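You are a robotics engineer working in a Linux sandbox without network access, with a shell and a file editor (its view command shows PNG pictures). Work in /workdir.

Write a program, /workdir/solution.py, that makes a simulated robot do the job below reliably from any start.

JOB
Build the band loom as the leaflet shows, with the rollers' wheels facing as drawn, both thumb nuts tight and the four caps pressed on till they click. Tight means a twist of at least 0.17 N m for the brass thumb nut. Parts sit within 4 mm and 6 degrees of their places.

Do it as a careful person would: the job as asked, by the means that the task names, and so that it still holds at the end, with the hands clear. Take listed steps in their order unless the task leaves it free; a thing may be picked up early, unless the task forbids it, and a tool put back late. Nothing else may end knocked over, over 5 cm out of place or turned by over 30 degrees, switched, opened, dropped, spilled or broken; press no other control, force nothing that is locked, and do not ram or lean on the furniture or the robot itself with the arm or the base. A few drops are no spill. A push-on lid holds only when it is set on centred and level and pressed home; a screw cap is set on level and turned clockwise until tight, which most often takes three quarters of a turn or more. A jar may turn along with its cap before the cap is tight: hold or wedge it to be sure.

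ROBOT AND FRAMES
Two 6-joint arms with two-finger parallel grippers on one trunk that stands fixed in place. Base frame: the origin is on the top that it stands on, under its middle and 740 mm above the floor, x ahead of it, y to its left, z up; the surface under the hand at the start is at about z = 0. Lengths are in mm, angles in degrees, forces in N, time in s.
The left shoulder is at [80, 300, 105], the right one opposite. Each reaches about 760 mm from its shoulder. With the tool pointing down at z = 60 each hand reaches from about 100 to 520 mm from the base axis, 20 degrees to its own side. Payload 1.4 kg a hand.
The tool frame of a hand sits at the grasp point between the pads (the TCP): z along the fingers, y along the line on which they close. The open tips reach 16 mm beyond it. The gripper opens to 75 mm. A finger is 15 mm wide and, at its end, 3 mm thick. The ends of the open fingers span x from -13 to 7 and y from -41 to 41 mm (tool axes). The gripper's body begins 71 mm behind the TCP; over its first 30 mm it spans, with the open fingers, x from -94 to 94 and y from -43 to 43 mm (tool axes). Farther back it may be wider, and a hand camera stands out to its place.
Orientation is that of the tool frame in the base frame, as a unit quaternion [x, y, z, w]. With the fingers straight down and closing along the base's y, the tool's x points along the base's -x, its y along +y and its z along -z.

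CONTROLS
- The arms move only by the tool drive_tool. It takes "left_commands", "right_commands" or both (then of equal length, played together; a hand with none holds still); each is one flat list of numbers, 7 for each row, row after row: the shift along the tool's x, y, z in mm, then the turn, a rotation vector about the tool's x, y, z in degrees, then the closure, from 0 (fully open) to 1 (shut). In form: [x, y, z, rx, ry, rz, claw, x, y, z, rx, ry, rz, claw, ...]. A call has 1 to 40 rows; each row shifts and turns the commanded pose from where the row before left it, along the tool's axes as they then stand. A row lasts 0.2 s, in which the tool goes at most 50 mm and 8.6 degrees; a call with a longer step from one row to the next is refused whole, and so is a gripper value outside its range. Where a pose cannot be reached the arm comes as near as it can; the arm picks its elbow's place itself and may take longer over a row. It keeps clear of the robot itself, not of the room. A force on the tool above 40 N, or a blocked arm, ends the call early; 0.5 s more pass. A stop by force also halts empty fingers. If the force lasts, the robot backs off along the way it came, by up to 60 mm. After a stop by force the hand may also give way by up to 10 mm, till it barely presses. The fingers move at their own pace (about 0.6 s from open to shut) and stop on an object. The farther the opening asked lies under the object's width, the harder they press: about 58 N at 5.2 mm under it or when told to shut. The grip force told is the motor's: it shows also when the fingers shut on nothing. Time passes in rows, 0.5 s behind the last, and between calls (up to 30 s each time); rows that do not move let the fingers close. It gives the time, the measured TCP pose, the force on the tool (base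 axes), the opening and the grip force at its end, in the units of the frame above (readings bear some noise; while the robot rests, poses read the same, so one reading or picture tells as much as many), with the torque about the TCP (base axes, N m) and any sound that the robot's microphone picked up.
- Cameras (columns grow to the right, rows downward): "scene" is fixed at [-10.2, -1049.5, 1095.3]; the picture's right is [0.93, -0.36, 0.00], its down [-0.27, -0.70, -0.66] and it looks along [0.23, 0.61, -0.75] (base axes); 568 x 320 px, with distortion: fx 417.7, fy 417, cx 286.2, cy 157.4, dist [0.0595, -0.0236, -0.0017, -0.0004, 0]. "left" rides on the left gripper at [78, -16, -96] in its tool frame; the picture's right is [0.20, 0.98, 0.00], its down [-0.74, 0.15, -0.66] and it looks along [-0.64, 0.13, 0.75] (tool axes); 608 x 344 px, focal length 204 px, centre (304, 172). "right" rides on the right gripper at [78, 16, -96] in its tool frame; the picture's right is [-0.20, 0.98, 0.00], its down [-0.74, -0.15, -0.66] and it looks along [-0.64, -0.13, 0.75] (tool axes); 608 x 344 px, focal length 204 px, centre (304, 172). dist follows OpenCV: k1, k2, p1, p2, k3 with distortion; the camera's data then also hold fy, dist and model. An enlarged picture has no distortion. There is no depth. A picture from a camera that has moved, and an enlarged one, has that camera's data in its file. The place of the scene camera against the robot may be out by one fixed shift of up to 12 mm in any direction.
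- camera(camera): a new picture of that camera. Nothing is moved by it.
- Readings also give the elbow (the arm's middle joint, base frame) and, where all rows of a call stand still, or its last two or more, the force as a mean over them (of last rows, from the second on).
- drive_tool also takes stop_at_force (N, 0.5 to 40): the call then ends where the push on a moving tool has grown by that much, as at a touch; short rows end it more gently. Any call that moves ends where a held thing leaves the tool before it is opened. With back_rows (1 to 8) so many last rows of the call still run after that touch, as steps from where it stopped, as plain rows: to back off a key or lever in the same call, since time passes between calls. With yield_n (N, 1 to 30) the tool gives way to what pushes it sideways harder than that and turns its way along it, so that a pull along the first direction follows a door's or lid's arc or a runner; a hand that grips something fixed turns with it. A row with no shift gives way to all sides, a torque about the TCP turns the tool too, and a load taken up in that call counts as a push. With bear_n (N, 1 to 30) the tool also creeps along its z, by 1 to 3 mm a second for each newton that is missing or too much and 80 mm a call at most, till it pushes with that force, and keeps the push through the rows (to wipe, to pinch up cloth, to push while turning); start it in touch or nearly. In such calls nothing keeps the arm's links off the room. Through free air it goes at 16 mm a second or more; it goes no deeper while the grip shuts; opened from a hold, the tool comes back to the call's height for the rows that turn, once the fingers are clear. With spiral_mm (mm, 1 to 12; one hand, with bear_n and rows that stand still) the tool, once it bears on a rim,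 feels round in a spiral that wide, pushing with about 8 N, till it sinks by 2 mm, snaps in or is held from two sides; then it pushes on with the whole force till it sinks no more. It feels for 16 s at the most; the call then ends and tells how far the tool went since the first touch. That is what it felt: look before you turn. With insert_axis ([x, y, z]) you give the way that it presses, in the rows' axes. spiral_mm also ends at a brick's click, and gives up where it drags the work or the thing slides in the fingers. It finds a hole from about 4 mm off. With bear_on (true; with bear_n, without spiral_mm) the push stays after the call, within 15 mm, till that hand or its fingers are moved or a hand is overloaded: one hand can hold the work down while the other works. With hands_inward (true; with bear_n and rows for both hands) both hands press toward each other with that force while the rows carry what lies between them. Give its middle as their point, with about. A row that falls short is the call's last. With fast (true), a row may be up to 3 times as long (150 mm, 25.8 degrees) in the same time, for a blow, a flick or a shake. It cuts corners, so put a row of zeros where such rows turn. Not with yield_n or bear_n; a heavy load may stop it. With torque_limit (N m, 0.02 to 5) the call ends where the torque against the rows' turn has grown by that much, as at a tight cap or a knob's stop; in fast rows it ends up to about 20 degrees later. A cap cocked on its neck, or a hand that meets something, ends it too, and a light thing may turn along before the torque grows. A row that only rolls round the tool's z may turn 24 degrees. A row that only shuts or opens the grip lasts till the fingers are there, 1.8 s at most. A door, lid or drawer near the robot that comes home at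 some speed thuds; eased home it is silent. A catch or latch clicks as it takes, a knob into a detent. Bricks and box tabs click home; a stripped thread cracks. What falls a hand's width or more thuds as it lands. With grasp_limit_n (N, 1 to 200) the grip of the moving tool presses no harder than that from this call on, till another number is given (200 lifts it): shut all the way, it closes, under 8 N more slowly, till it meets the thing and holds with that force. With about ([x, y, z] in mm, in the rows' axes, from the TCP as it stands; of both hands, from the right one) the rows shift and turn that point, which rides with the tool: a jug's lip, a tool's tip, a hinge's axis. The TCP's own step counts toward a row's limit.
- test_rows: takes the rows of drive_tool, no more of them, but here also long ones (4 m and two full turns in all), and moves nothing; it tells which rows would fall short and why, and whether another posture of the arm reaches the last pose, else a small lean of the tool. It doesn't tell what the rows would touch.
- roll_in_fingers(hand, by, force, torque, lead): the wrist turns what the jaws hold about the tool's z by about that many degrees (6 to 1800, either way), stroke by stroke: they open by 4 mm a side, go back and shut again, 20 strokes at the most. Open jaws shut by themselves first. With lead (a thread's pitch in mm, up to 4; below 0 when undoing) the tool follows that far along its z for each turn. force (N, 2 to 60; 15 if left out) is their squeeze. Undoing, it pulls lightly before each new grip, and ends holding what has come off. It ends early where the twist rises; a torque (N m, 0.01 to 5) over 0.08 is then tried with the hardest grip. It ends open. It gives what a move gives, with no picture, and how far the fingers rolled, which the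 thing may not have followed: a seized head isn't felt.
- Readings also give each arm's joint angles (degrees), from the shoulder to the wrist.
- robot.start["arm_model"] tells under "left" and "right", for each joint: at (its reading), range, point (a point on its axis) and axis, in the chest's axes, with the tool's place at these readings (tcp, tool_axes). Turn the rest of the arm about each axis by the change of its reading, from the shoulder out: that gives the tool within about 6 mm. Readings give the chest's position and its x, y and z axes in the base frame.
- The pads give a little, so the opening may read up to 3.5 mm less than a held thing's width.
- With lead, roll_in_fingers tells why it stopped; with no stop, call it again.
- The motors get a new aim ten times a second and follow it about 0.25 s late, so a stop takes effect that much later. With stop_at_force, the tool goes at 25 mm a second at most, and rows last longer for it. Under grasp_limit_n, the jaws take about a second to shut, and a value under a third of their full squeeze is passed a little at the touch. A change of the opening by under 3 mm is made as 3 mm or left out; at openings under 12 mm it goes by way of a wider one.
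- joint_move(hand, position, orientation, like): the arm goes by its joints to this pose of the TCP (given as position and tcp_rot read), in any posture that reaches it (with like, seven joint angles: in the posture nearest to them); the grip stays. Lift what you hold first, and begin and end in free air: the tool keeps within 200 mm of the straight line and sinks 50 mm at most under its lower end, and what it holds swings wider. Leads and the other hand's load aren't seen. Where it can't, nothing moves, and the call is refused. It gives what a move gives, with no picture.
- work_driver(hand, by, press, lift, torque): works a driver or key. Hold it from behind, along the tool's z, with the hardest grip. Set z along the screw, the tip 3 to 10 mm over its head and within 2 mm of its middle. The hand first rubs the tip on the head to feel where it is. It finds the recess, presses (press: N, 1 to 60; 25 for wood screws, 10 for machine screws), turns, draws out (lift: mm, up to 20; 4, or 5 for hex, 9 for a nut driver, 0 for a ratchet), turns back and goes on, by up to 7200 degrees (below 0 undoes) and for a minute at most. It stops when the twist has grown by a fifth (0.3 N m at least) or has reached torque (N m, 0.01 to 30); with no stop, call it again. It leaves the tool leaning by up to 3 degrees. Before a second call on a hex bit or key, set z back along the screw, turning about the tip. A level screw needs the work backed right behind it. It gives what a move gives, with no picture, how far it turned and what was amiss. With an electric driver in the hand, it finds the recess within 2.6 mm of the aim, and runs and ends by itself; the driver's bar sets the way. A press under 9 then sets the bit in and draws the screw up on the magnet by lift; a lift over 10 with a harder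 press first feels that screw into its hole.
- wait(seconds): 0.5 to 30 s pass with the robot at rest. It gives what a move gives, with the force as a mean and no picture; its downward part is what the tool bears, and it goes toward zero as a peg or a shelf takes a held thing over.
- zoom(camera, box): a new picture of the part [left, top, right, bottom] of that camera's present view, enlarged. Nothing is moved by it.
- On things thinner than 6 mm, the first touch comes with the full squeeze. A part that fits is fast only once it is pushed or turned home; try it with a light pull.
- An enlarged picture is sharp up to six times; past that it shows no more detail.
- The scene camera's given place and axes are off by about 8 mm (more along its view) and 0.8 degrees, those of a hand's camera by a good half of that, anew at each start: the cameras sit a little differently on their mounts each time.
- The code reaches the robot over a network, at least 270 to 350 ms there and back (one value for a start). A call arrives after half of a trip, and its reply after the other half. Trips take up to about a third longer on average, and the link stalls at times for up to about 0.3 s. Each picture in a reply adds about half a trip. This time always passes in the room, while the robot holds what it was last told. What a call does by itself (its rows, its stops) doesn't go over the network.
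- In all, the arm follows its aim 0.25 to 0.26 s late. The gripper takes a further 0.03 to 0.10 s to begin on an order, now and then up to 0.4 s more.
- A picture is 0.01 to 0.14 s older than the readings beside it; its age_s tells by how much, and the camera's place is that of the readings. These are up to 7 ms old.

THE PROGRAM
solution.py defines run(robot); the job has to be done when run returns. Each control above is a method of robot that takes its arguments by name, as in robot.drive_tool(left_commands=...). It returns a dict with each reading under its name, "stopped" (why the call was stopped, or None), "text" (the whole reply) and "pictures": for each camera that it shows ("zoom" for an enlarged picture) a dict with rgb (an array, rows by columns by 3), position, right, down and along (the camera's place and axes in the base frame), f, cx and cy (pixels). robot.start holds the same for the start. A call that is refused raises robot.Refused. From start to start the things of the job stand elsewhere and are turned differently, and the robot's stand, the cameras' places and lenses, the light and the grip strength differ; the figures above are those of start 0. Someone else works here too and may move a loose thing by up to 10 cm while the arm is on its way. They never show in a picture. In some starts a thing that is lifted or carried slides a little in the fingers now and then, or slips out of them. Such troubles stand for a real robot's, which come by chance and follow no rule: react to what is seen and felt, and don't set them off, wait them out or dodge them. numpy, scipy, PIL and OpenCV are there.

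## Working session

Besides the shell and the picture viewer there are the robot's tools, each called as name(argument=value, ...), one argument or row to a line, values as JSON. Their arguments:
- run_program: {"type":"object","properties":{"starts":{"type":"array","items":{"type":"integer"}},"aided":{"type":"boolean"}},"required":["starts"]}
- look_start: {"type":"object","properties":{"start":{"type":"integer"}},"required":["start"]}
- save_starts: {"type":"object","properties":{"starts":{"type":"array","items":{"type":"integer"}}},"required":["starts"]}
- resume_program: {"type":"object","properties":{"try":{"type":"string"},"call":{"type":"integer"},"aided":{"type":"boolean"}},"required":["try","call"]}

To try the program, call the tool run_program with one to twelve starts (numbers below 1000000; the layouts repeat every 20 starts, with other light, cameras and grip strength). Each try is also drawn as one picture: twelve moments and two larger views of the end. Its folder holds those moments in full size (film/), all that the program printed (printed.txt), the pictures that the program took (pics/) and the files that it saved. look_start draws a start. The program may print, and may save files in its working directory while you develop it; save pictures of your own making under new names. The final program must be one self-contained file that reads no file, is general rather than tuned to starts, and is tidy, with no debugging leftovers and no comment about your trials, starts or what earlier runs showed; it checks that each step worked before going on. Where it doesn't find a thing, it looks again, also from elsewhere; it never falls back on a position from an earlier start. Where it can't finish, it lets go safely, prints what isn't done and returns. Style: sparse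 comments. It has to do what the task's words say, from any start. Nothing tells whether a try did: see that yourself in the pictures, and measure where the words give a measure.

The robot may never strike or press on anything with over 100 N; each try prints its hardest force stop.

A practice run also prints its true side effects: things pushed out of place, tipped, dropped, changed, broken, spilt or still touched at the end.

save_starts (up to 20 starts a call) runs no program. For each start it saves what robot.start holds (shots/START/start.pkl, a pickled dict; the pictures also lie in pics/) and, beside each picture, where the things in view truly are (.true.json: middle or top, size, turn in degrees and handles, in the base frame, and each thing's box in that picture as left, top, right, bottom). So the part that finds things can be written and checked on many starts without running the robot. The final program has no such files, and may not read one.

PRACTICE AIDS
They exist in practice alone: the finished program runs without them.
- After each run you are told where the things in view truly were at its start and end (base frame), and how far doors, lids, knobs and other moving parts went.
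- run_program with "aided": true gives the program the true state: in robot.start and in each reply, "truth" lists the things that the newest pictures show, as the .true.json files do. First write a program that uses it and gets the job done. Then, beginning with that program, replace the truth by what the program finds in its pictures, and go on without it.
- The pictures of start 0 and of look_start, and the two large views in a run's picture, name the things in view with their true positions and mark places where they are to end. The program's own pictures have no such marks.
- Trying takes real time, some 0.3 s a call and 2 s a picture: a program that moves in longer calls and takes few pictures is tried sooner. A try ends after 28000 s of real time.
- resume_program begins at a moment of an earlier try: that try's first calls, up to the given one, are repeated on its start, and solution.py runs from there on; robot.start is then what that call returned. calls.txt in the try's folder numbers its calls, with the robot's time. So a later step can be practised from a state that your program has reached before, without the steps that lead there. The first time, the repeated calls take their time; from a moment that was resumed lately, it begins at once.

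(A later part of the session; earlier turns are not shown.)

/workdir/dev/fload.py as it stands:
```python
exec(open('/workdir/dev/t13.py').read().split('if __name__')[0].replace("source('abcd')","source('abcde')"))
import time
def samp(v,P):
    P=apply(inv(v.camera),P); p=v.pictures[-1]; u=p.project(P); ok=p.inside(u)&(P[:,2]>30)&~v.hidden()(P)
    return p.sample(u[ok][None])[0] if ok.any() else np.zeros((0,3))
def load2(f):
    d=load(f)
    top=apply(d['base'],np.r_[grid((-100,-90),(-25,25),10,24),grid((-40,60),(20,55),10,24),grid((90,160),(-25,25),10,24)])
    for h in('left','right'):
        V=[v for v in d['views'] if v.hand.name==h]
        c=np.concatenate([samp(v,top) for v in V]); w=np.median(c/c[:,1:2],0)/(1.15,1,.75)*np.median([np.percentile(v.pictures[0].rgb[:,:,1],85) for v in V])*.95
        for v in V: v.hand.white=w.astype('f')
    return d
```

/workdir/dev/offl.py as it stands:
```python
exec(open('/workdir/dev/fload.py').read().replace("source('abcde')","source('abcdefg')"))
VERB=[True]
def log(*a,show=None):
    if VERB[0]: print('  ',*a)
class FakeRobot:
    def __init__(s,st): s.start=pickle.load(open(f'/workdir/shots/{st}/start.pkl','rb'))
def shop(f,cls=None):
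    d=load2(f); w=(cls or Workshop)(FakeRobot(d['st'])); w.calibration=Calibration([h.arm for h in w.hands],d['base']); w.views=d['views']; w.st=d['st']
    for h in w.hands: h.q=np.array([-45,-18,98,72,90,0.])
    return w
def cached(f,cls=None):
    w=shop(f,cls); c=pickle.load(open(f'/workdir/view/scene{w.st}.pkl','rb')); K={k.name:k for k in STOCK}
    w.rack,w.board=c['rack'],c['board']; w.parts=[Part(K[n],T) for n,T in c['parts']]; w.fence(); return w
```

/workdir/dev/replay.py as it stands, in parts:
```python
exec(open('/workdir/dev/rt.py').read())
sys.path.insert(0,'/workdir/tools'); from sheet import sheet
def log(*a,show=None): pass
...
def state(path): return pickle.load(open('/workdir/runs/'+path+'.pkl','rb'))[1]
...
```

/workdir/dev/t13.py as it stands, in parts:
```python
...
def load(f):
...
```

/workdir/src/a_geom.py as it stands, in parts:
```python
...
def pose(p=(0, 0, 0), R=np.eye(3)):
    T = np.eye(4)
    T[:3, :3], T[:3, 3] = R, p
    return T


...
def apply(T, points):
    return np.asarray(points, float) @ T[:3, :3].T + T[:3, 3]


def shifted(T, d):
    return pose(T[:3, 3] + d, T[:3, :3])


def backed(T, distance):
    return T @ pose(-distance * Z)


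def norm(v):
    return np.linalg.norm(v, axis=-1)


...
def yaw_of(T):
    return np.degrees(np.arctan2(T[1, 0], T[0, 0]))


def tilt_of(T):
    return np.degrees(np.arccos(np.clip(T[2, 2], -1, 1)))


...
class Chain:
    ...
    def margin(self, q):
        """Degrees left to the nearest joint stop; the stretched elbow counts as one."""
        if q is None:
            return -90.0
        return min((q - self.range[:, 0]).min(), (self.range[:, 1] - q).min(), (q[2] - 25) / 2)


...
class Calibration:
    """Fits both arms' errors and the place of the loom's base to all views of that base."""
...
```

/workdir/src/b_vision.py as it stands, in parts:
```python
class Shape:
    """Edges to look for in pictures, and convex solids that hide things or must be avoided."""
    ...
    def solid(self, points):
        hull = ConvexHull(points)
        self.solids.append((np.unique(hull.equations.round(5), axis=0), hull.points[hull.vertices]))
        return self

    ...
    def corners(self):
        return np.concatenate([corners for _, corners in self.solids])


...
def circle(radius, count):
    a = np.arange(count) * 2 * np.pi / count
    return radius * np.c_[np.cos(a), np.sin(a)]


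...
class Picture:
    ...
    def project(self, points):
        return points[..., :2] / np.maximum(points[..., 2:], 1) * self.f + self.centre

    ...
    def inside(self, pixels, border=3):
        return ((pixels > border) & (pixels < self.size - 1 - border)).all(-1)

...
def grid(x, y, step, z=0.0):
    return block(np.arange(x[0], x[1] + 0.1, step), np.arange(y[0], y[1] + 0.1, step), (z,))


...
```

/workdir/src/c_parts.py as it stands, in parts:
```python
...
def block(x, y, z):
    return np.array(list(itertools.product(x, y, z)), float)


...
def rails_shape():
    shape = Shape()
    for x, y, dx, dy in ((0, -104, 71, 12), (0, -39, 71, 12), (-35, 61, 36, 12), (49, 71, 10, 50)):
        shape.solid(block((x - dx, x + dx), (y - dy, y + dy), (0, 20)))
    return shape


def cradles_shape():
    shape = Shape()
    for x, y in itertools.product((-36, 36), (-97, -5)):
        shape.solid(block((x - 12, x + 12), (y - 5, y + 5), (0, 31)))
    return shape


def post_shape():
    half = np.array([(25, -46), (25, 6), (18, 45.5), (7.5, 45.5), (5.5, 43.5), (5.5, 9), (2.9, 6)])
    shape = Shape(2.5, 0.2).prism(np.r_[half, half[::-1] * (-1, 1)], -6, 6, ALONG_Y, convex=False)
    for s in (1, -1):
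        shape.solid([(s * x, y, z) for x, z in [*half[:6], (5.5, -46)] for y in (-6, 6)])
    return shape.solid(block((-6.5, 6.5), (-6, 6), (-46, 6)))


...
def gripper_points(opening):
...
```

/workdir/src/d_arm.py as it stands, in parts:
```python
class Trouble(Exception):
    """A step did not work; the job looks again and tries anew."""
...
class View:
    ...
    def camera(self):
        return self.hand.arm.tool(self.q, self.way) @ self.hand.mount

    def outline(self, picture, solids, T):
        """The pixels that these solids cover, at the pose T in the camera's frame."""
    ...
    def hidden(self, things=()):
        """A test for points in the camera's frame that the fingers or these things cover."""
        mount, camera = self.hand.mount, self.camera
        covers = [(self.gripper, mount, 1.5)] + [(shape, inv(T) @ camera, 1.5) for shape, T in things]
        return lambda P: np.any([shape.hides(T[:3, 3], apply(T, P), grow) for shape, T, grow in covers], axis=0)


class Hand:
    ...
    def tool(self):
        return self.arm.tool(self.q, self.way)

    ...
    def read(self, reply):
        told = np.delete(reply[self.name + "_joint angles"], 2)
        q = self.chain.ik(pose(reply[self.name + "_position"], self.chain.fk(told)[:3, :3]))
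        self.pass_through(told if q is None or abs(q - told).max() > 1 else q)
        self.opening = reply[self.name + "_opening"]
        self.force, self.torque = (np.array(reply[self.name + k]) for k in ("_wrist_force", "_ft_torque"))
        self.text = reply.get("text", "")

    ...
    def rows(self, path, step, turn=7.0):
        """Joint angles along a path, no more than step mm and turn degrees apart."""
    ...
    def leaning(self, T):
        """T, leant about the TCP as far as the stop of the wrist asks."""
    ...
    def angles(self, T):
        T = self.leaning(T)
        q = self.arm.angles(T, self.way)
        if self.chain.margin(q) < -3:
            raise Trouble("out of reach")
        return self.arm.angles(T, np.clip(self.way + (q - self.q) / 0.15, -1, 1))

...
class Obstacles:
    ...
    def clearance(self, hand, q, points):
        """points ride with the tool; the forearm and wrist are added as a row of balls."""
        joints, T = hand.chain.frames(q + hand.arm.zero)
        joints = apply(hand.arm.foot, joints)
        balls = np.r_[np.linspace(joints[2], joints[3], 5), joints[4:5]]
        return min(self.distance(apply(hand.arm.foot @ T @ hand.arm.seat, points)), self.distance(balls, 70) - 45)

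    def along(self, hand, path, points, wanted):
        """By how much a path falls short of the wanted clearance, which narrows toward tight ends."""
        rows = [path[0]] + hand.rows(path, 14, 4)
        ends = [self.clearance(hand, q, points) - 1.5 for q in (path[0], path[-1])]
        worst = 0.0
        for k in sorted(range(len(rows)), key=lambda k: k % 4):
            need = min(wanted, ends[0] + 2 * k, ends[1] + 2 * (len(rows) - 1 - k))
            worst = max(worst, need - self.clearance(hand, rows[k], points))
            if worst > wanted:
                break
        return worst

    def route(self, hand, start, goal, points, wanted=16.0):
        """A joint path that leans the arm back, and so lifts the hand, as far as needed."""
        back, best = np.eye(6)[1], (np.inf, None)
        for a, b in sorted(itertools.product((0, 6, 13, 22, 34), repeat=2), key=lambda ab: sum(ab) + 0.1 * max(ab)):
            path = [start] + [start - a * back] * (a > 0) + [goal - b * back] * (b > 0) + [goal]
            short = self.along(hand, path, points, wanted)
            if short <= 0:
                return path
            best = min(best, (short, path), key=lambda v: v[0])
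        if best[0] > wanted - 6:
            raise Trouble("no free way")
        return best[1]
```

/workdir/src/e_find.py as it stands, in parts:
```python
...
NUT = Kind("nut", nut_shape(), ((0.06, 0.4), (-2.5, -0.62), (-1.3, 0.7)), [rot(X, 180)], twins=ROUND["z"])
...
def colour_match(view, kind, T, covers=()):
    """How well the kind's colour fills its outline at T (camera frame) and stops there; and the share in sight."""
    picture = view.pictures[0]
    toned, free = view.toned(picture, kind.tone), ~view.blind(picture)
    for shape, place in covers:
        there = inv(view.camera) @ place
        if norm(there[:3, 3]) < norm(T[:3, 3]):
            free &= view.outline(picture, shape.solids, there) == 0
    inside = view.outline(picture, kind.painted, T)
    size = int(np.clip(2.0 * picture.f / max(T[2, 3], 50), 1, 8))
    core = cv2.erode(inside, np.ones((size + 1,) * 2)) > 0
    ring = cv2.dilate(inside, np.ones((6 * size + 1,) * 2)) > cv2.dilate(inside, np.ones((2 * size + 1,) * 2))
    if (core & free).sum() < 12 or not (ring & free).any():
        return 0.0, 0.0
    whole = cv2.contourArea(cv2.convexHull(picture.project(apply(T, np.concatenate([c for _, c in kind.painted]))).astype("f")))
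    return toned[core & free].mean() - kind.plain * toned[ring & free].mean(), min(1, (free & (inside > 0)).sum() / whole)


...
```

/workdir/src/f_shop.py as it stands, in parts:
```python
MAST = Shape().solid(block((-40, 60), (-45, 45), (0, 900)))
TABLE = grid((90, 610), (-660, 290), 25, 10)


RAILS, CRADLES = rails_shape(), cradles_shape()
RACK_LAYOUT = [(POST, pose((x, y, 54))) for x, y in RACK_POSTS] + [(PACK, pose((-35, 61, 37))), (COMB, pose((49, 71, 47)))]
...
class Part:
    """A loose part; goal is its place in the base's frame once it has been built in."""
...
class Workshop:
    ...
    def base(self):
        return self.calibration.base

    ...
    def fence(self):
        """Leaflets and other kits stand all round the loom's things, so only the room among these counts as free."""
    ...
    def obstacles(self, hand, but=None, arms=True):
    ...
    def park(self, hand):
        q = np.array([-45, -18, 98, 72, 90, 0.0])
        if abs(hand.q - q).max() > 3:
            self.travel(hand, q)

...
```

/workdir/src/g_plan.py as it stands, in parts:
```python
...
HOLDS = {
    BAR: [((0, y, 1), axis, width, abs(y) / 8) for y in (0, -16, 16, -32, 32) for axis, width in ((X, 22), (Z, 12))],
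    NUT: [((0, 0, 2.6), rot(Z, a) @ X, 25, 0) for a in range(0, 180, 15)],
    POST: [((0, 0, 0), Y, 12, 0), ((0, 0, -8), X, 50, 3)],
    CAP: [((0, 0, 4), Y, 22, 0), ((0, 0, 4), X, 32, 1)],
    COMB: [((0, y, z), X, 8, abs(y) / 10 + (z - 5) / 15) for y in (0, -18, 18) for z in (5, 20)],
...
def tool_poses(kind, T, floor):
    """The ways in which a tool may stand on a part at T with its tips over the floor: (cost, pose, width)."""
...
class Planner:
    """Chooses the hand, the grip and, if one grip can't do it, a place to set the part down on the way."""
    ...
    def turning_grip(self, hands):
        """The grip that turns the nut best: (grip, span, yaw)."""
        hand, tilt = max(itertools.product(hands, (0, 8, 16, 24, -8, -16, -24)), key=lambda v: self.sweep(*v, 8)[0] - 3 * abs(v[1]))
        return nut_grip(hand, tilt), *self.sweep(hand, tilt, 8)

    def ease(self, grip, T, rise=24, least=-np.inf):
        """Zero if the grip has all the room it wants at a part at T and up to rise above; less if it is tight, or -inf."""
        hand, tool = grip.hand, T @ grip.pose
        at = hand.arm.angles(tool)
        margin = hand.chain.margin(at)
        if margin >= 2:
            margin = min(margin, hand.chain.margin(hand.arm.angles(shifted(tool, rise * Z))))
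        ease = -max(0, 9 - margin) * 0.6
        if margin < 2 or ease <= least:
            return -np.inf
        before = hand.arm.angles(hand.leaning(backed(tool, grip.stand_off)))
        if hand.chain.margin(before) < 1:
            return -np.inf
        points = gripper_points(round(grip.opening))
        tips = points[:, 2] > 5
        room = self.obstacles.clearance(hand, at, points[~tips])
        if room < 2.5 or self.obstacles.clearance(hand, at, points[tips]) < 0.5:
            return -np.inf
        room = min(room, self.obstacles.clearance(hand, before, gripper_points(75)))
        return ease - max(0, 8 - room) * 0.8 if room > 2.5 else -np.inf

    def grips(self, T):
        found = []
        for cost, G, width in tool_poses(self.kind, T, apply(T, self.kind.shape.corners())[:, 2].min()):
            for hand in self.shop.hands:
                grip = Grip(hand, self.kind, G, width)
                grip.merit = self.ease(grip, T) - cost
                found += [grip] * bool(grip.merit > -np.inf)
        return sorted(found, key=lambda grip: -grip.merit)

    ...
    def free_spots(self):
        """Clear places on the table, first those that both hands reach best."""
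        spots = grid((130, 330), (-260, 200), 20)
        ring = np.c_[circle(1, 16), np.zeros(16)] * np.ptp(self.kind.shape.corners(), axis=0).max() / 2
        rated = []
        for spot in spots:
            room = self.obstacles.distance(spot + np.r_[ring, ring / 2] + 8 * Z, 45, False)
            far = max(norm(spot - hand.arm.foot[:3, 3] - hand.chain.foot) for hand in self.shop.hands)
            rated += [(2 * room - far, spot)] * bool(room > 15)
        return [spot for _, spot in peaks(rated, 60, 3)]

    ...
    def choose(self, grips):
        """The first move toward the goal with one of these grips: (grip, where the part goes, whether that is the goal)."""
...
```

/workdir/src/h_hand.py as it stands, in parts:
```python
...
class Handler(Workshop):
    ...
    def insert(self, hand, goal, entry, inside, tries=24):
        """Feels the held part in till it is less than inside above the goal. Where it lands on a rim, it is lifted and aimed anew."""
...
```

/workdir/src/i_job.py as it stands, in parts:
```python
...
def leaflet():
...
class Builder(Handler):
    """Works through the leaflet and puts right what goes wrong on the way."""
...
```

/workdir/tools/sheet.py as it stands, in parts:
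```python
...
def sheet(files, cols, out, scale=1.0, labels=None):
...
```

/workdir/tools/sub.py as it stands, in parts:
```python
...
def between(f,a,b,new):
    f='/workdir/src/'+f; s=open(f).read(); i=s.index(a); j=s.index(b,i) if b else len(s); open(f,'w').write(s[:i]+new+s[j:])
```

```bash
cd /workdir && cat > /tmp/e1.py <<'EOF'
import sys; sys.path.insert(0,'/workdir/tools'); from sub import *
sub('e_find.py','''    for shape, place in covers:
        there = inv(view.camera) @ place
        if norm(there[:3, 3]) < norm(T[:3, 3]):
            free &= view.outline(picture, shape.solids, there) == 0
''','''    eye, mark = view.camera[:3, 3], apply(view.camera @ T, kind.mark)
    for shape, place in covers:
        nearer = [(planes, corners) for planes, corners in shape.solids if apply(place, corners)[:, 2].max() > mark[2]
                  and norm(apply(place, corners.mean(0)) - eye) < norm(mark - eye)]
        free &= view.outline(picture, nearer, inv(view.camera) @ place) == 0
''')
between('d_arm.py','    def route(self',None,'''    def route(self, hand, start, goal, points, wanted=16.0):
        """A joint path that lifts the hand, and swerves, as far as needed."""
        best = (np.inf, None)
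        for path in itertools.islice(detours(hand, start, goal), 400):
            short = self.along(hand, path, points, wanted, min(best[0], wanted))
            if short <= 0:
                return path
            best = min(best, (short, path), key=lambda v: v[0])
        if best[0] > wanted - 6:
            raise Trouble("no free way")
        return best[1]


def detours(hand, start, goal):
    """Joint paths from start to goal, the plainest first."""
    random, back = np.random.default_rng(0), np.eye(6)[1]
    for a, b in sorted(itertools.product((0, 6, 13, 22, 34), repeat=2), key=lambda ab: sum(ab) + 0.1 * max(ab)):
        yield [start] + [start - a * back] * (a > 0) + [goal - b * back] * (b > 0) + [goal]
    lifted = [[hand.arm.angles(hand.leaning(shifted(hand.arm.tool(q), h * Z))) for h in (10, 40, 80)] for q in (start, goal)]
    while True:
        a, b = (poses[random.integers(3)] for poses in lifted)
        a, b = (end if hand.chain.margin(q) < 1 else q for q, end in ((a, start), (b, goal)))
        via = a + (b - a) * random.beta(0.6, 0.6, 6) + random.normal((0, -8, 0, -8, 0, 0), (8, 12, 12, 15, 8, 20))
        if hand.chain.margin(via) > 3:
            yield [start, a, via, b, goal]
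''')
sub('d_arm.py','def along(self, hand, path, points, wanted):','def along(self, hand, path, points, wanted, give_up):')
sub('d_arm.py','''            need = min(wanted, ends[0] + 2 * k, ends[1] + 2 * (len(rows) - 1 - k))
            worst = max(worst, need - self.clearance(hand, rows[k], points))
            if worst > wanted:
''','''            need = min(wanted, ends[0] + 2 * k, ends[1] + 2 * (len(rows) - 1 - k))
            room = self.clearance(hand, rows[k], points)
            worst = max(worst, need - room if room > min(3, *ends) else wanted)
            if worst >= give_up:
''')
sub('g_plan.py','''        if room < 2.5 or self.obstacles.clearance(hand, at, points[tips]) < 0.5:
''','''        shut = gripper_points(round(grip.width))
        if room < 2.5 or self.obstacles.clearance(hand, at, np.r_[points[tips], shut[shut[:, 2] > -15]]) < 0.5:
''')
sub('g_plan.py','''        found = []
        for cost, G, width in tool_poses(self.kind, T, apply(T, self.kind.shape.corners())[:, 2].min()):
''','''        found, bottom = [], apply(T, self.kind.shape.corners())[:, 2].min()
        floor = max(bottom, self.shop.floor(T[:3, 3]))
        T = shifted(T, min(floor - bottom, 5) * Z)
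        for cost, G, width in tool_poses(self.kind, T, min(floor, bottom + 5)):
''')
sub('g_plan.py','CAP: [((0, 0, 4), Y, 22, 0), ((0, 0, 4), X, 32, 1)],','CAP: [((0, 0, 4), Y, 22, 0), ((0, 0, 4), X, 32, 1), ((0, 0, 13), X, 32, 6)],')
sub('g_plan.py','grid((130, 330), (-260, 200), 20)','grid((150, 330), (-260, 200), 20)')
EOF
python3 /tmp/e1.py
cat > dev/t32.py <<'EOF'
"""kinematic dry run of the whole job on recorded layouts: t32.py scenes... (N = cached scene, run/cN = checkpoint); SEED env perturbs the arms"""
exec(open('/workdir/dev/replay.py').read())
class FakeRobot:
    def __init__(s,st): s.start=pickle.load(open(f'/workdir/shots/{st}/start.pkl','rb'))
def scene(a):
    if '/' in a: return state(a)
    w=Builder(FakeRobot(int(a))); c=pickle.load(open(f'/workdir/view/scene{a}.pkl','rb')); K={k.name:k for k in STOCK}
    w.calibration=Calibration([h.arm for h in w.hands],BASES[int(a)]); w.rack,w.board=c['rack'],c['board']; w.parts=[Part(K[n],T) for n,T in c['parts']]; w.fence()
    for h in w.hands: h.q=np.array([-45,-18,98,72,90,0.])
    return w
BASES=pickle.load(open('/workdir/view/bases.pkl','rb'))
def travel(self,hand,q,opening=None):
    points=gripper_points(round(max(hand.opening,opening or 0)))
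    if hand.load: points=np.r_[points,apply(hand.in_tool,hand.load.kind.shape.corners())]
    try: p=self.obstacles(hand).route(hand,hand.q,q,points); self.s+='~'*(len(p)==5)
    except Trouble: self.s+='[NOWAY]'
    hand.q=q
Builder.travel=travel
def dry(w,tag):
    t0=time.time(); o=[]
    for step in leaflet():
        w.s=step.kind.name[:3]+':'; done=False
        for _ in range(4):
            for part in sorted([p for p in w.parts if p.kind is step.kind and p.goal is None],key=lambda p:(p is not step.part,norm((p.pose-w.base@step.goal)[:3,3]))):
                pl=Planner(w,part,step); grip,T,final=pl.choose(pl.grips(part.pose))
                if grip: break
            else:
                w.s+='NONE'+str([tuple(p.pose[:2,3].round().astype(int).tolist()) for p in w.parts if p.kind is step.kind and p.goal is None]); break
            hand=grip.hand; step.part=part; w.s+='%s%d%s'%(hand.name[0].upper(),round(180-tilt_of(grip.pose)),'w' if grip.width!=HOLDS[step.kind][0][2] else '')
            try:
                w.park(w.hands[hand is w.left]); w.travel(hand,hand.angles(backed(part.pose@grip.pose,grip.stand_off)),75)
                hand.q=hand.angles(shifted(part.pose@grip.pose,40*Z)); hand.load,hand.in_tool,hand.opening=part,inv(grip.pose),grip.width
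                w.travel(hand,hand.angles(shifted(T@grip.pose,(step.entry+25 if final else 30)*Z)))
                hand.q=hand.angles(backed(T@grip.pose,grip.stand_off))
            except Trouble as e: w.s+='[%s]'%e
            hand.load,hand.opening,part.pose=None,grip.opening,T
            if final: break
            w.s+='>'
        if step.kind is NUT: g,span,_=pl.turning_grip(w.hands); w.s+='(%s%d)'%(g.hand.name[0],span)
        part.goal=step.goal; o.append(w.s)
    print(tag,'%.0fs'%(time.time()-t0),' '.join(o),flush=True)
if __name__=='__main__':
  for a in sys.argv[1:]:
    w=scene(a)
    if os.environ.get('SEED'):
        r=np.random.default_rng([int(os.environ['SEED']),sum(map(ord,a))])
        for h in w.hands: h.arm.set(r.normal(size=30)*0.8)
    dry(w,a)
EOF
cat > /tmp/b.py <<'EOF'
exec(open('/workdir/dev/offl.py').read())
B={}
for f in FILES:
    d=load(f); B[d['st']]=d['base']
pickle.dump(B,open('/workdir/view/bases.pkl','wb')); print({k:(v[:2,3].round().tolist(),round(yaw_of(v))) for k,v in B.items()})
EOF
python3 /tmp/b.py; export OMP_NUM_THREADS=1; (python3 dev/t32.py 0 1 4 5 7 8 9 10 > /tmp/a.txt 2>&1 & python3 dev/t32.py 11 13 14 15 16 17 19 > /tmp/b.txt 2>&1; wait); cat /tmp/a.txt /tmp/b.txt
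```

```text
{0: ([355.0, -180.0], -89), 1: ([333.0, -139.0], -89), 4: ([335.0, -142.0], -91), 5: ([326.0, 8.0], -91), 7: ([279.0, -143.0], -91), 8: ([237.0, -192.0], -90), 9: ([331.0, -94.0], -90), 10: ([315.0, -194.0], -90), 11: ([341.0, -89.0], -89), 13: ([334.0, -89.0], -90), 14: ([325.0, -42.0], -90), 15: ([228.0, -140.0], -90), 16: ([283.0, -138.0], -89), 17: ([326.0, -189.0], -90), 19: ([344.0, -189.0], -90)}
0 5s bar:R8 nut:R16(r200) nut:R32(r200) pos:R16 pos:L8 pos:R32 pos:R24 gre:R9 red:R9 cap:R24 cap:R8 cap:R8w cap:R24 com:R32 car:L0>R8
1 6s bar:R8 nut:R0(r200) nut:R0(r200) pos:L8 pos:L0 pos:R40 pos:R32 gre:R16 red:R8 cap:R24 cap:R8 cap:R8 cap:R1 com:R40 car:L0~>R8
4 6s bar:R8 nut:R24(r200) nut:R0(r200) pos:L16 pos:L0 pos:R40 pos:R32 gre:R15 red:R9 cap:R24 cap:R8 cap:R0 cap:R0 com:R48 car:L0~>R8
5 8s bar:R16 nut:L24(l200) nut:R16(l200) pos:L0 pos:L0 pos:L32 pos:L16 gre:R8~>L16 red:R7 cap:L8w cap:L8 cap:R16 cap:R15 com:L16 car:L0
7 5s bar:R0 nut:R0(r200) nut:R0(r200) pos:L8 pos:L0 pos:R32 pos:R24 gre:R9 red:R9 cap:R16w cap:R16 cap:R0 cap:R0 com:R32 car:L24
8 7s bar:R0 nut:R0(r200) nut:R0(r200) pos:L8 pos:L0 pos:R16 pos:R16 gre:R9 red:R8 cap:R8 cap:R9w cap:R0 cap:R0 com:R16 car:L24
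9 7s bar:R8 nut:R8(r200) nut:R0(r200) pos:L8 pos:L0 pos:L0>R0 pos:L0>R0 gre:R24 red:R8 cap:R24 cap:L7~ cap:R0 cap:R16 com:L48 car:L16
10 6s bar:R0 nut:R0(r200) nut:R24(r200) pos:R8 pos:L8 pos:R24 pos:R24 gre:R8 red:R7 cap:R16 cap:R8 cap:R0 cap:R16 com:R24 car:L0~>R8~~
11 8s bar:R9 nut:R8(r170) nut:R0(r200) pos:L8 pos:L0 pos:L0~>R0 pos:L0>R0 gre:R26 red:R9 cap:R16w>L16 cap:R16 cap:R8 cap:R8 com:L48 car:L16
13 13s bar:R8 nut:L16(r190) nut:R0(r200) pos:L8 pos:L0 pos:L0~>R0 pos:R40 gre:R24 red:R8 cap:R8~>L16~ cap:L8 cap:R0w~>R16 cap:R0 com:L48 car:L16
14 6s bar:R17 nut:R16(l200) nut:R8(l200) pos:L0 pos:L0 pos:L0>R0~ pos:L32 gre:R25 red:R8 cap:L24 cap:L8 cap:R24 cap:R32 com:L24 car:L8
15 4s bar:R8 nut:R0(r200) nut:R0(r200) pos:L0 pos:L0 pos:R32 pos:NONE[(165, 205)] gre:R7 red:R8 cap:R16 cap:R0 cap:R8 cap:NONE[(83, -70)] com:R32 car:L16
16 5s bar:R0 nut:R0(r200) nut:R0(r200) pos:L8 pos:L0 pos:R32 pos:R32 gre:R15 red:R8 cap:R8~>R16~ cap:R8 cap:R16 cap:R0~ com:R32 car:L16
17 5s bar:R0 nut:R0(r200) nut:R0(r200) pos:L16 pos:L8 pos:R32 pos:R24 gre:R8 red:R8 cap:R8 cap:R8 cap:R8 cap:R8 com:R32 car:L0>R8
19 5s bar:R8 nut:R0(r200) nut:R0(r200) pos:R16 pos:L8 pos:R32 pos:R24 gre:R7 red:R8 cap:R16w cap:R8w cap:R16 cap:R0 com:R32 car:L0>R8
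```

```bash
cd /workdir && ls shots/15 shots/15/pics; cat > dev/t33.py <<'EOF'
exec(open('/workdir/dev/offl.py').read()); sys.path.insert(0,'/workdir/tools'); from sheet import sheet
f=[f for f in FILES if f.rstrip('/').split('start')[-1].split('/')[0]=='15'][0]; w=cached(f); ims=[]
print([(p.kind.name[:4],p.pose[:2,3].round().tolist(),round(yaw_of(p.pose))) for p in w.parts])
for v in w.views:
    p=v.pictures[-1]; P=apply(inv(v.camera),[(83,-70,10),(10,0,20)]); u=p.project(P)
    if p.inside(u,20).all() and (P[:,2]>30).all() and not v.hidden()(P).any():
        im=np.ascontiguousarray(p.rgb[:,:,::-1]).astype('u1')
        for z in (0,100,200):
            cv2.polylines(im,[np.rint(p.project(apply(inv(v.camera),[(-40,-45,z),(60,-45,z),(60,45,z),(-40,45,z)]))).astype('i')],True,(0,0,255),1)
        ims.append(im)
print(len(ims)); sheet(ims[:6],2,'/workdir/view/s.png',1.0,list('abcdef'))
EOF
python3 dev/t33.py
```

```text
shots/15:
pics
start.pkl

shots/15/pics:
000_left.json
000_left.png
000_left.true.json
000_right.json
000_right.png
000_right.true.json
000_scene.json
000_scene.png
000_scene.true.json
[('post', [166.0, 123.0], -90), ('post', [165.0, 205.0], -90), ('post', [231.0, 123.0], -90), ('post', [230.0, 205.0], -90), ('card', [330.0, 200.0], -90), ('comb', [341.0, 116.0], -90), ('bar', [404.0, -176.0], 2), ('nut', [342.0, -228.0], 90), ('nut', [335.0, -390.0], 0), ('gree', [196.0, -420.0], -80), ('red ', [204.0, -493.0], -82), ('cap', [129.0, -189.0], 83), ('cap', [83.0, -70.0], 20), ('cap', [340.0, -91.0], 108), ('cap', [391.0, -30.0], 43)]
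3
```

View /workdir/view/s.png

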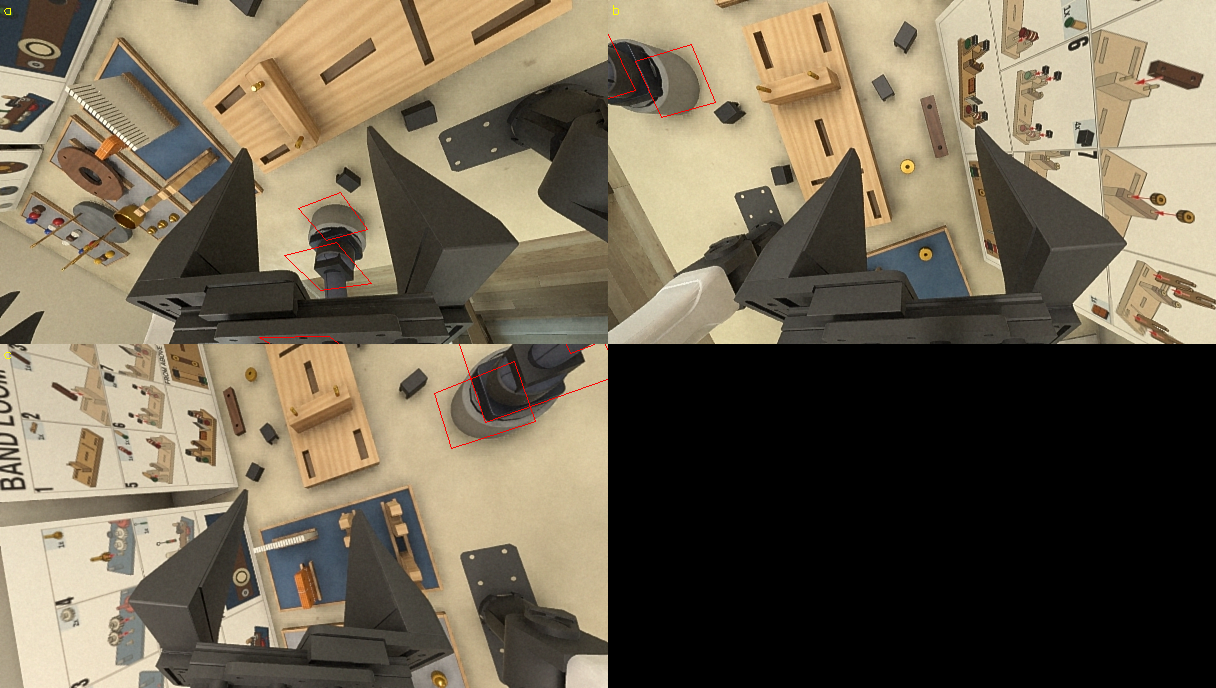

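```bash
cd /workdir && cat > dev/t33.py <<'EOF'
exec(open('/workdir/dev/offl.py').read()); sys.path.insert(0,'/workdir/tools'); from sheet import sheet
ims=[]
for st in ('15','8','9'):
  f=[f for f in FILES if f.rstrip('/').split('start')[-1].split('/')[0]==st][0]; w=cached(f); k=0
  off=(w.left.arm.foot@np.r_[w.left.chain.foot,1]+w.right.arm.foot@np.r_[w.right.chain.foot,1])/2
  for v in w.views:
    p=v.pictures[-1]; P=apply(inv(v.camera),[(0,0,0),(0,0,120)]); u=p.project(P)
    if p.inside(u,25).all() and (P[:,2]>30).all() and not v.hidden()(P).any() and k<3:
        k+=1; c=u.mean(0); s=2.6; M=np.array([[s,0,200-s*c[0]],[0,s,170-s*c[1]]])
        im=cv2.warpAffine(np.clip((p.rgb[:,:,::-1]/255)**0.6*255,0,255).astype('u1'),M,(400,340),flags=cv2.INTER_CUBIC)
        for r,z in ((50,0),(50,40),(32,110),(22,130),(22,200),(22,300)):
            Q=apply(inv(v.camera),np.c_[circle(r,24),np.full(24,z)])
            if (Q[:,2]>20).all(): cv2.polylines(im,[np.rint(p.project(Q)@M[:,:2].T+M[:,2]).astype('i')],True,(0,0,255),1)
        ims.append(im)
print(len(ims)); sheet(ims[:9],3,'/workdir/view/s.png',1.0,list('abcdefghi'))
EOF
python3 dev/t33.py
```

```text
0Traceback (most recent call last):
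  File "/workdir/dev/t33.py", line 15, in <module>
    print(len(ims)); sheet(ims[:9],3,'/workdir/view/s.png',1.0,list('abcdefghi'))
                     ~~~~~^^^^^^^^^^^^^^^^^^^^^^^^^^^^^^^^^^^^^^^^^^^^^^^^^^^^^^^
  File "/workdir/tools/sheet.py", line 5, in sheet
    h=max(i.shape[0] for i in ims); w=max(i.shape[1] for i in ims)
ValueError: max() iterable argument is empty
```

View /workdir/view/s.png

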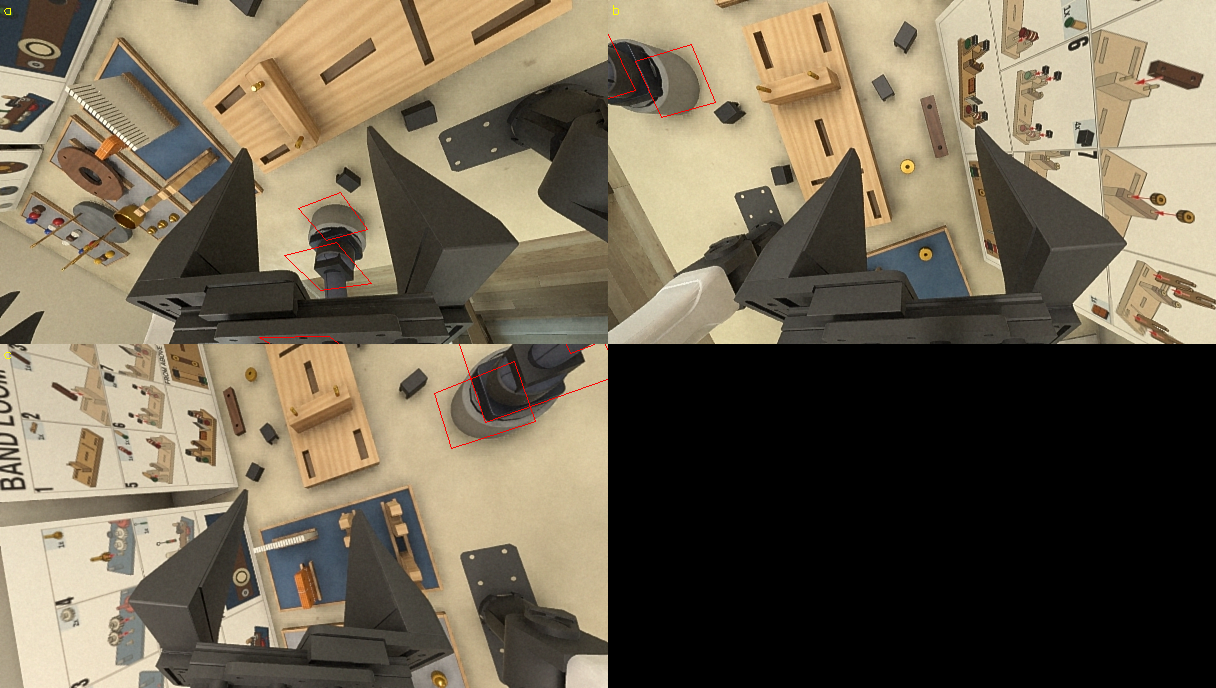

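```bash
cd /workdir && sed -i 's/\[(0,0,0),(0,0,120)\]/[(0,0,0),(0,0,50)]/; s/p.inside(u,25).all()/p.inside(u,15).all()/; s/ and not v.hidden()(P).any()/ and not v.hidden()(P).all()/' dev/t33.py && python3 dev/t33.py
```

```text
4
```

View /workdir/view/s.png

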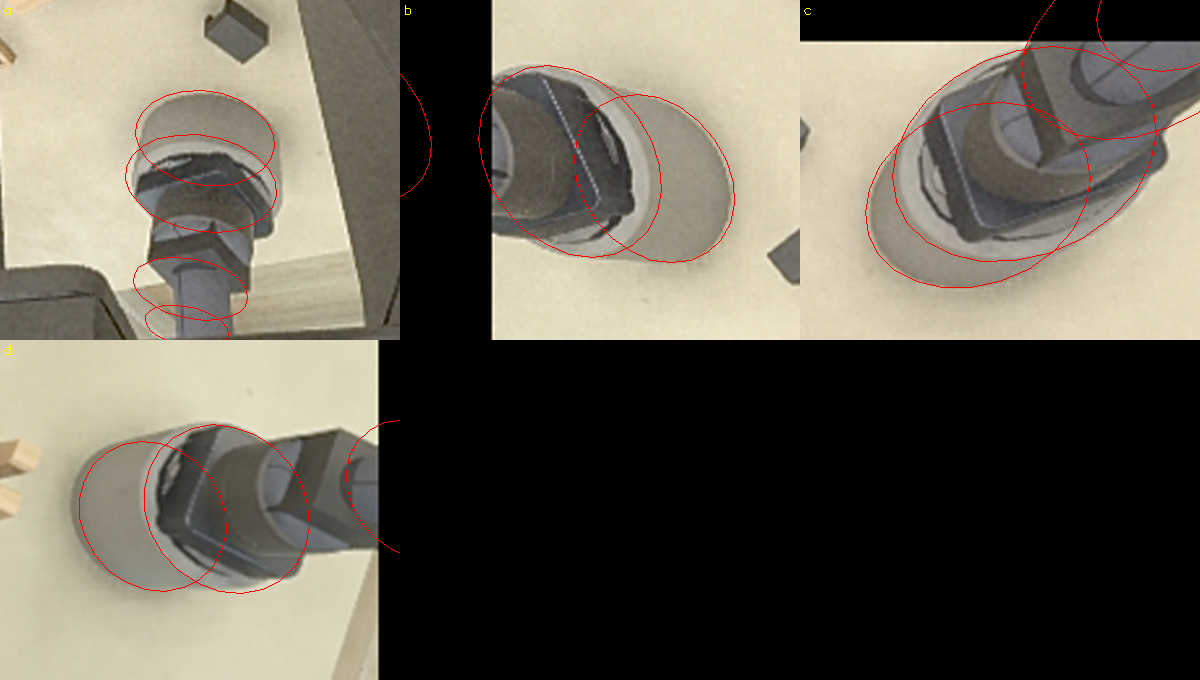

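```bash
cd /workdir && cat > /tmp/e2.py <<'EOF'
import sys; sys.path.insert(0,'/workdir/tools'); from sub import *
sub('f_shop.py','MAST = Shape().solid(block((-40, 60), (-45, 45), (0, 900)))\n','')
sub('c_parts.py','def post_shape():','''def mast_shape():
    """The robot's own trunk; only its foot has edges to look for."""
    shape = Shape(4.0).rod(50, 0, 42)
    for radius, high in ((54, 58), (38, 125), (24, 900)):
        shape.solid([(x, y, z) for x, y in circle(radius, 12) for z in (43, high)])
    return shape


def post_shape():''')
sub('f_shop.py','RAILS, CRADLES = rails_shape(), cradles_shape()','MAST, RAILS, CRADLES = mast_shape(), rails_shape(), cradles_shape()')
sub('g_plan.py','grid((150, 330), (-260, 200), 20)','grid((150, 450), (-260, 200), 20)')
EOF
python3 /tmp/e2.py; cat > dev/t34.py <<'EOF'
exec(open('/workdir/dev/offl.py').read())
foot=Shape(4.0).rod(50,0,42)
for f in FILES:
    w=cached(f); d=load(f); o=[]
    tr=[t for t in d['truth'] if 'green cloth' in str(t)][:1] if 'truth' in d else []
    for v in w.views:
        p=v.pictures[-1]; P=apply(inv(v.camera),[(0,0,20)])
        if P[0,2]>30 and p.inside(p.project(P),0).all():
            fit=Fit(v.pictures,MAST,inv(v.camera),np.diag([14,14,2,.3,.3,.01]),v.hidden())
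            o.append('%s %.2f %d %s'%(v.hand.name[0],fit.score,fit.count,(v.camera@fit.pose)[:2,3].round()))
    print(w.st,[p.pose[:2,3].round() for p in w.parts if p.kind is COMB],o)
print(d.keys())
EOF
python3 dev/t34.py
```

```text
0 [array([460.,  71.])] ['l 0.67 15 [-35.   8.]', 'l 1.00 21 [20.  6.]', 'l 1.00 24 [21.  6.]']
1 [array([417., 102.])] ['l 0.00 0 [-55.  -9.]', 'l 0.58 12 [ -1. -21.]', 'l 1.00 13 [ 4. -4.]', 'l 1.00 18 [ 1. -7.]']
4 [array([435., 120.])] ['l 1.00 11 [6. 3.]', 'l 1.00 13 [6. 3.]', 'l 0.80 15 [-34. -27.]', 'l 0.88 8 [-38. -41.]', 'l 1.00 18 [5. 5.]']
5 [array([432., 245.])] ['l 1.00 16 [-6.  2.]', 'l 1.00 30 [-7.  4.]', 'l 1.00 29 [-7.  2.]']
7 [array([365., 102.])] ['r 1.00 32 [-1.  1.]', 'r 1.00 24 [0. 0.]', 'r 1.00 33 [ 0. -0.]', 'l 1.00 13 [0. 2.]', 'l 0.00 0 [-27. -39.]', 'l 0.00 0 [-0. -0.]']
8 [array([332.,  68.])] ['l 1.00 31 [5. 1.]']
9 [array([434., 166.])] ['r 1.00 9 [ 0. -3.]', 'r 1.00 31 [-0. -2.]', 'l 0.00 0 [0. 0.]', 'l 0.00 0 [0. 0.]', 'l 1.00 14 [3. 1.]', 'l 1.00 14 [ 1. -0.]']
10 [array([413.,  53.])] ['r 1.00 34 [-18.  -2.]', 'r 0.00 0 [-0. -0.]', 'l 0.00 0 [ 0. -0.]']
11 [array([437., 162.])] ['r 0.00 0 [ 0. -0.]', 'l 1.00 10 [ 9. -1.]', 'l 0.00 0 [-22. -14.]', 'l 1.00 27 [10. -0.]', 'l 1.00 29 [ 8. -1.]']
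13 [array([444., 155.])] ['l 1.00 13 [ 3. -0.]', 'l 0.00 0 [-29. -33.]', 'l 1.00 26 [3. 1.]']
14 [array([421., 210.])] ['r 1.00 8 [-6. -1.]', 'l 0.00 0 [-12. -18.]', 'l 0.00 0 [-0.  0.]', 'l 0.00 0 [-4.  3.]']
15 [array([341., 116.])] ['r 1.00 31 [-5. -2.]', 'r 1.00 30 [-5.  3.]', 'r 1.00 32 [-3.  0.]', 'l 1.00 22 [-2.  1.]']
16 [array([367., 126.])] ['r 0.00 0 [-3. -2.]', 'l 0.00 0 [ 0. -0.]']
17 [array([440.,  72.])] ['r 0.97 32 [-6. -1.]', 'l 0.00 0 [0. 0.]', 'l 1.00 23 [-2.  2.]', 'l 1.00 18 [-3.  1.]', 'l 0.00 0 [0. 0.]', 'l 1.00 18 [-3. -0.]']
19 [array([424.,  57.])] ['l 0.73 15 [-45.   3.]']
dict_keys(['views', 'base', 'truth', 'st'])
```

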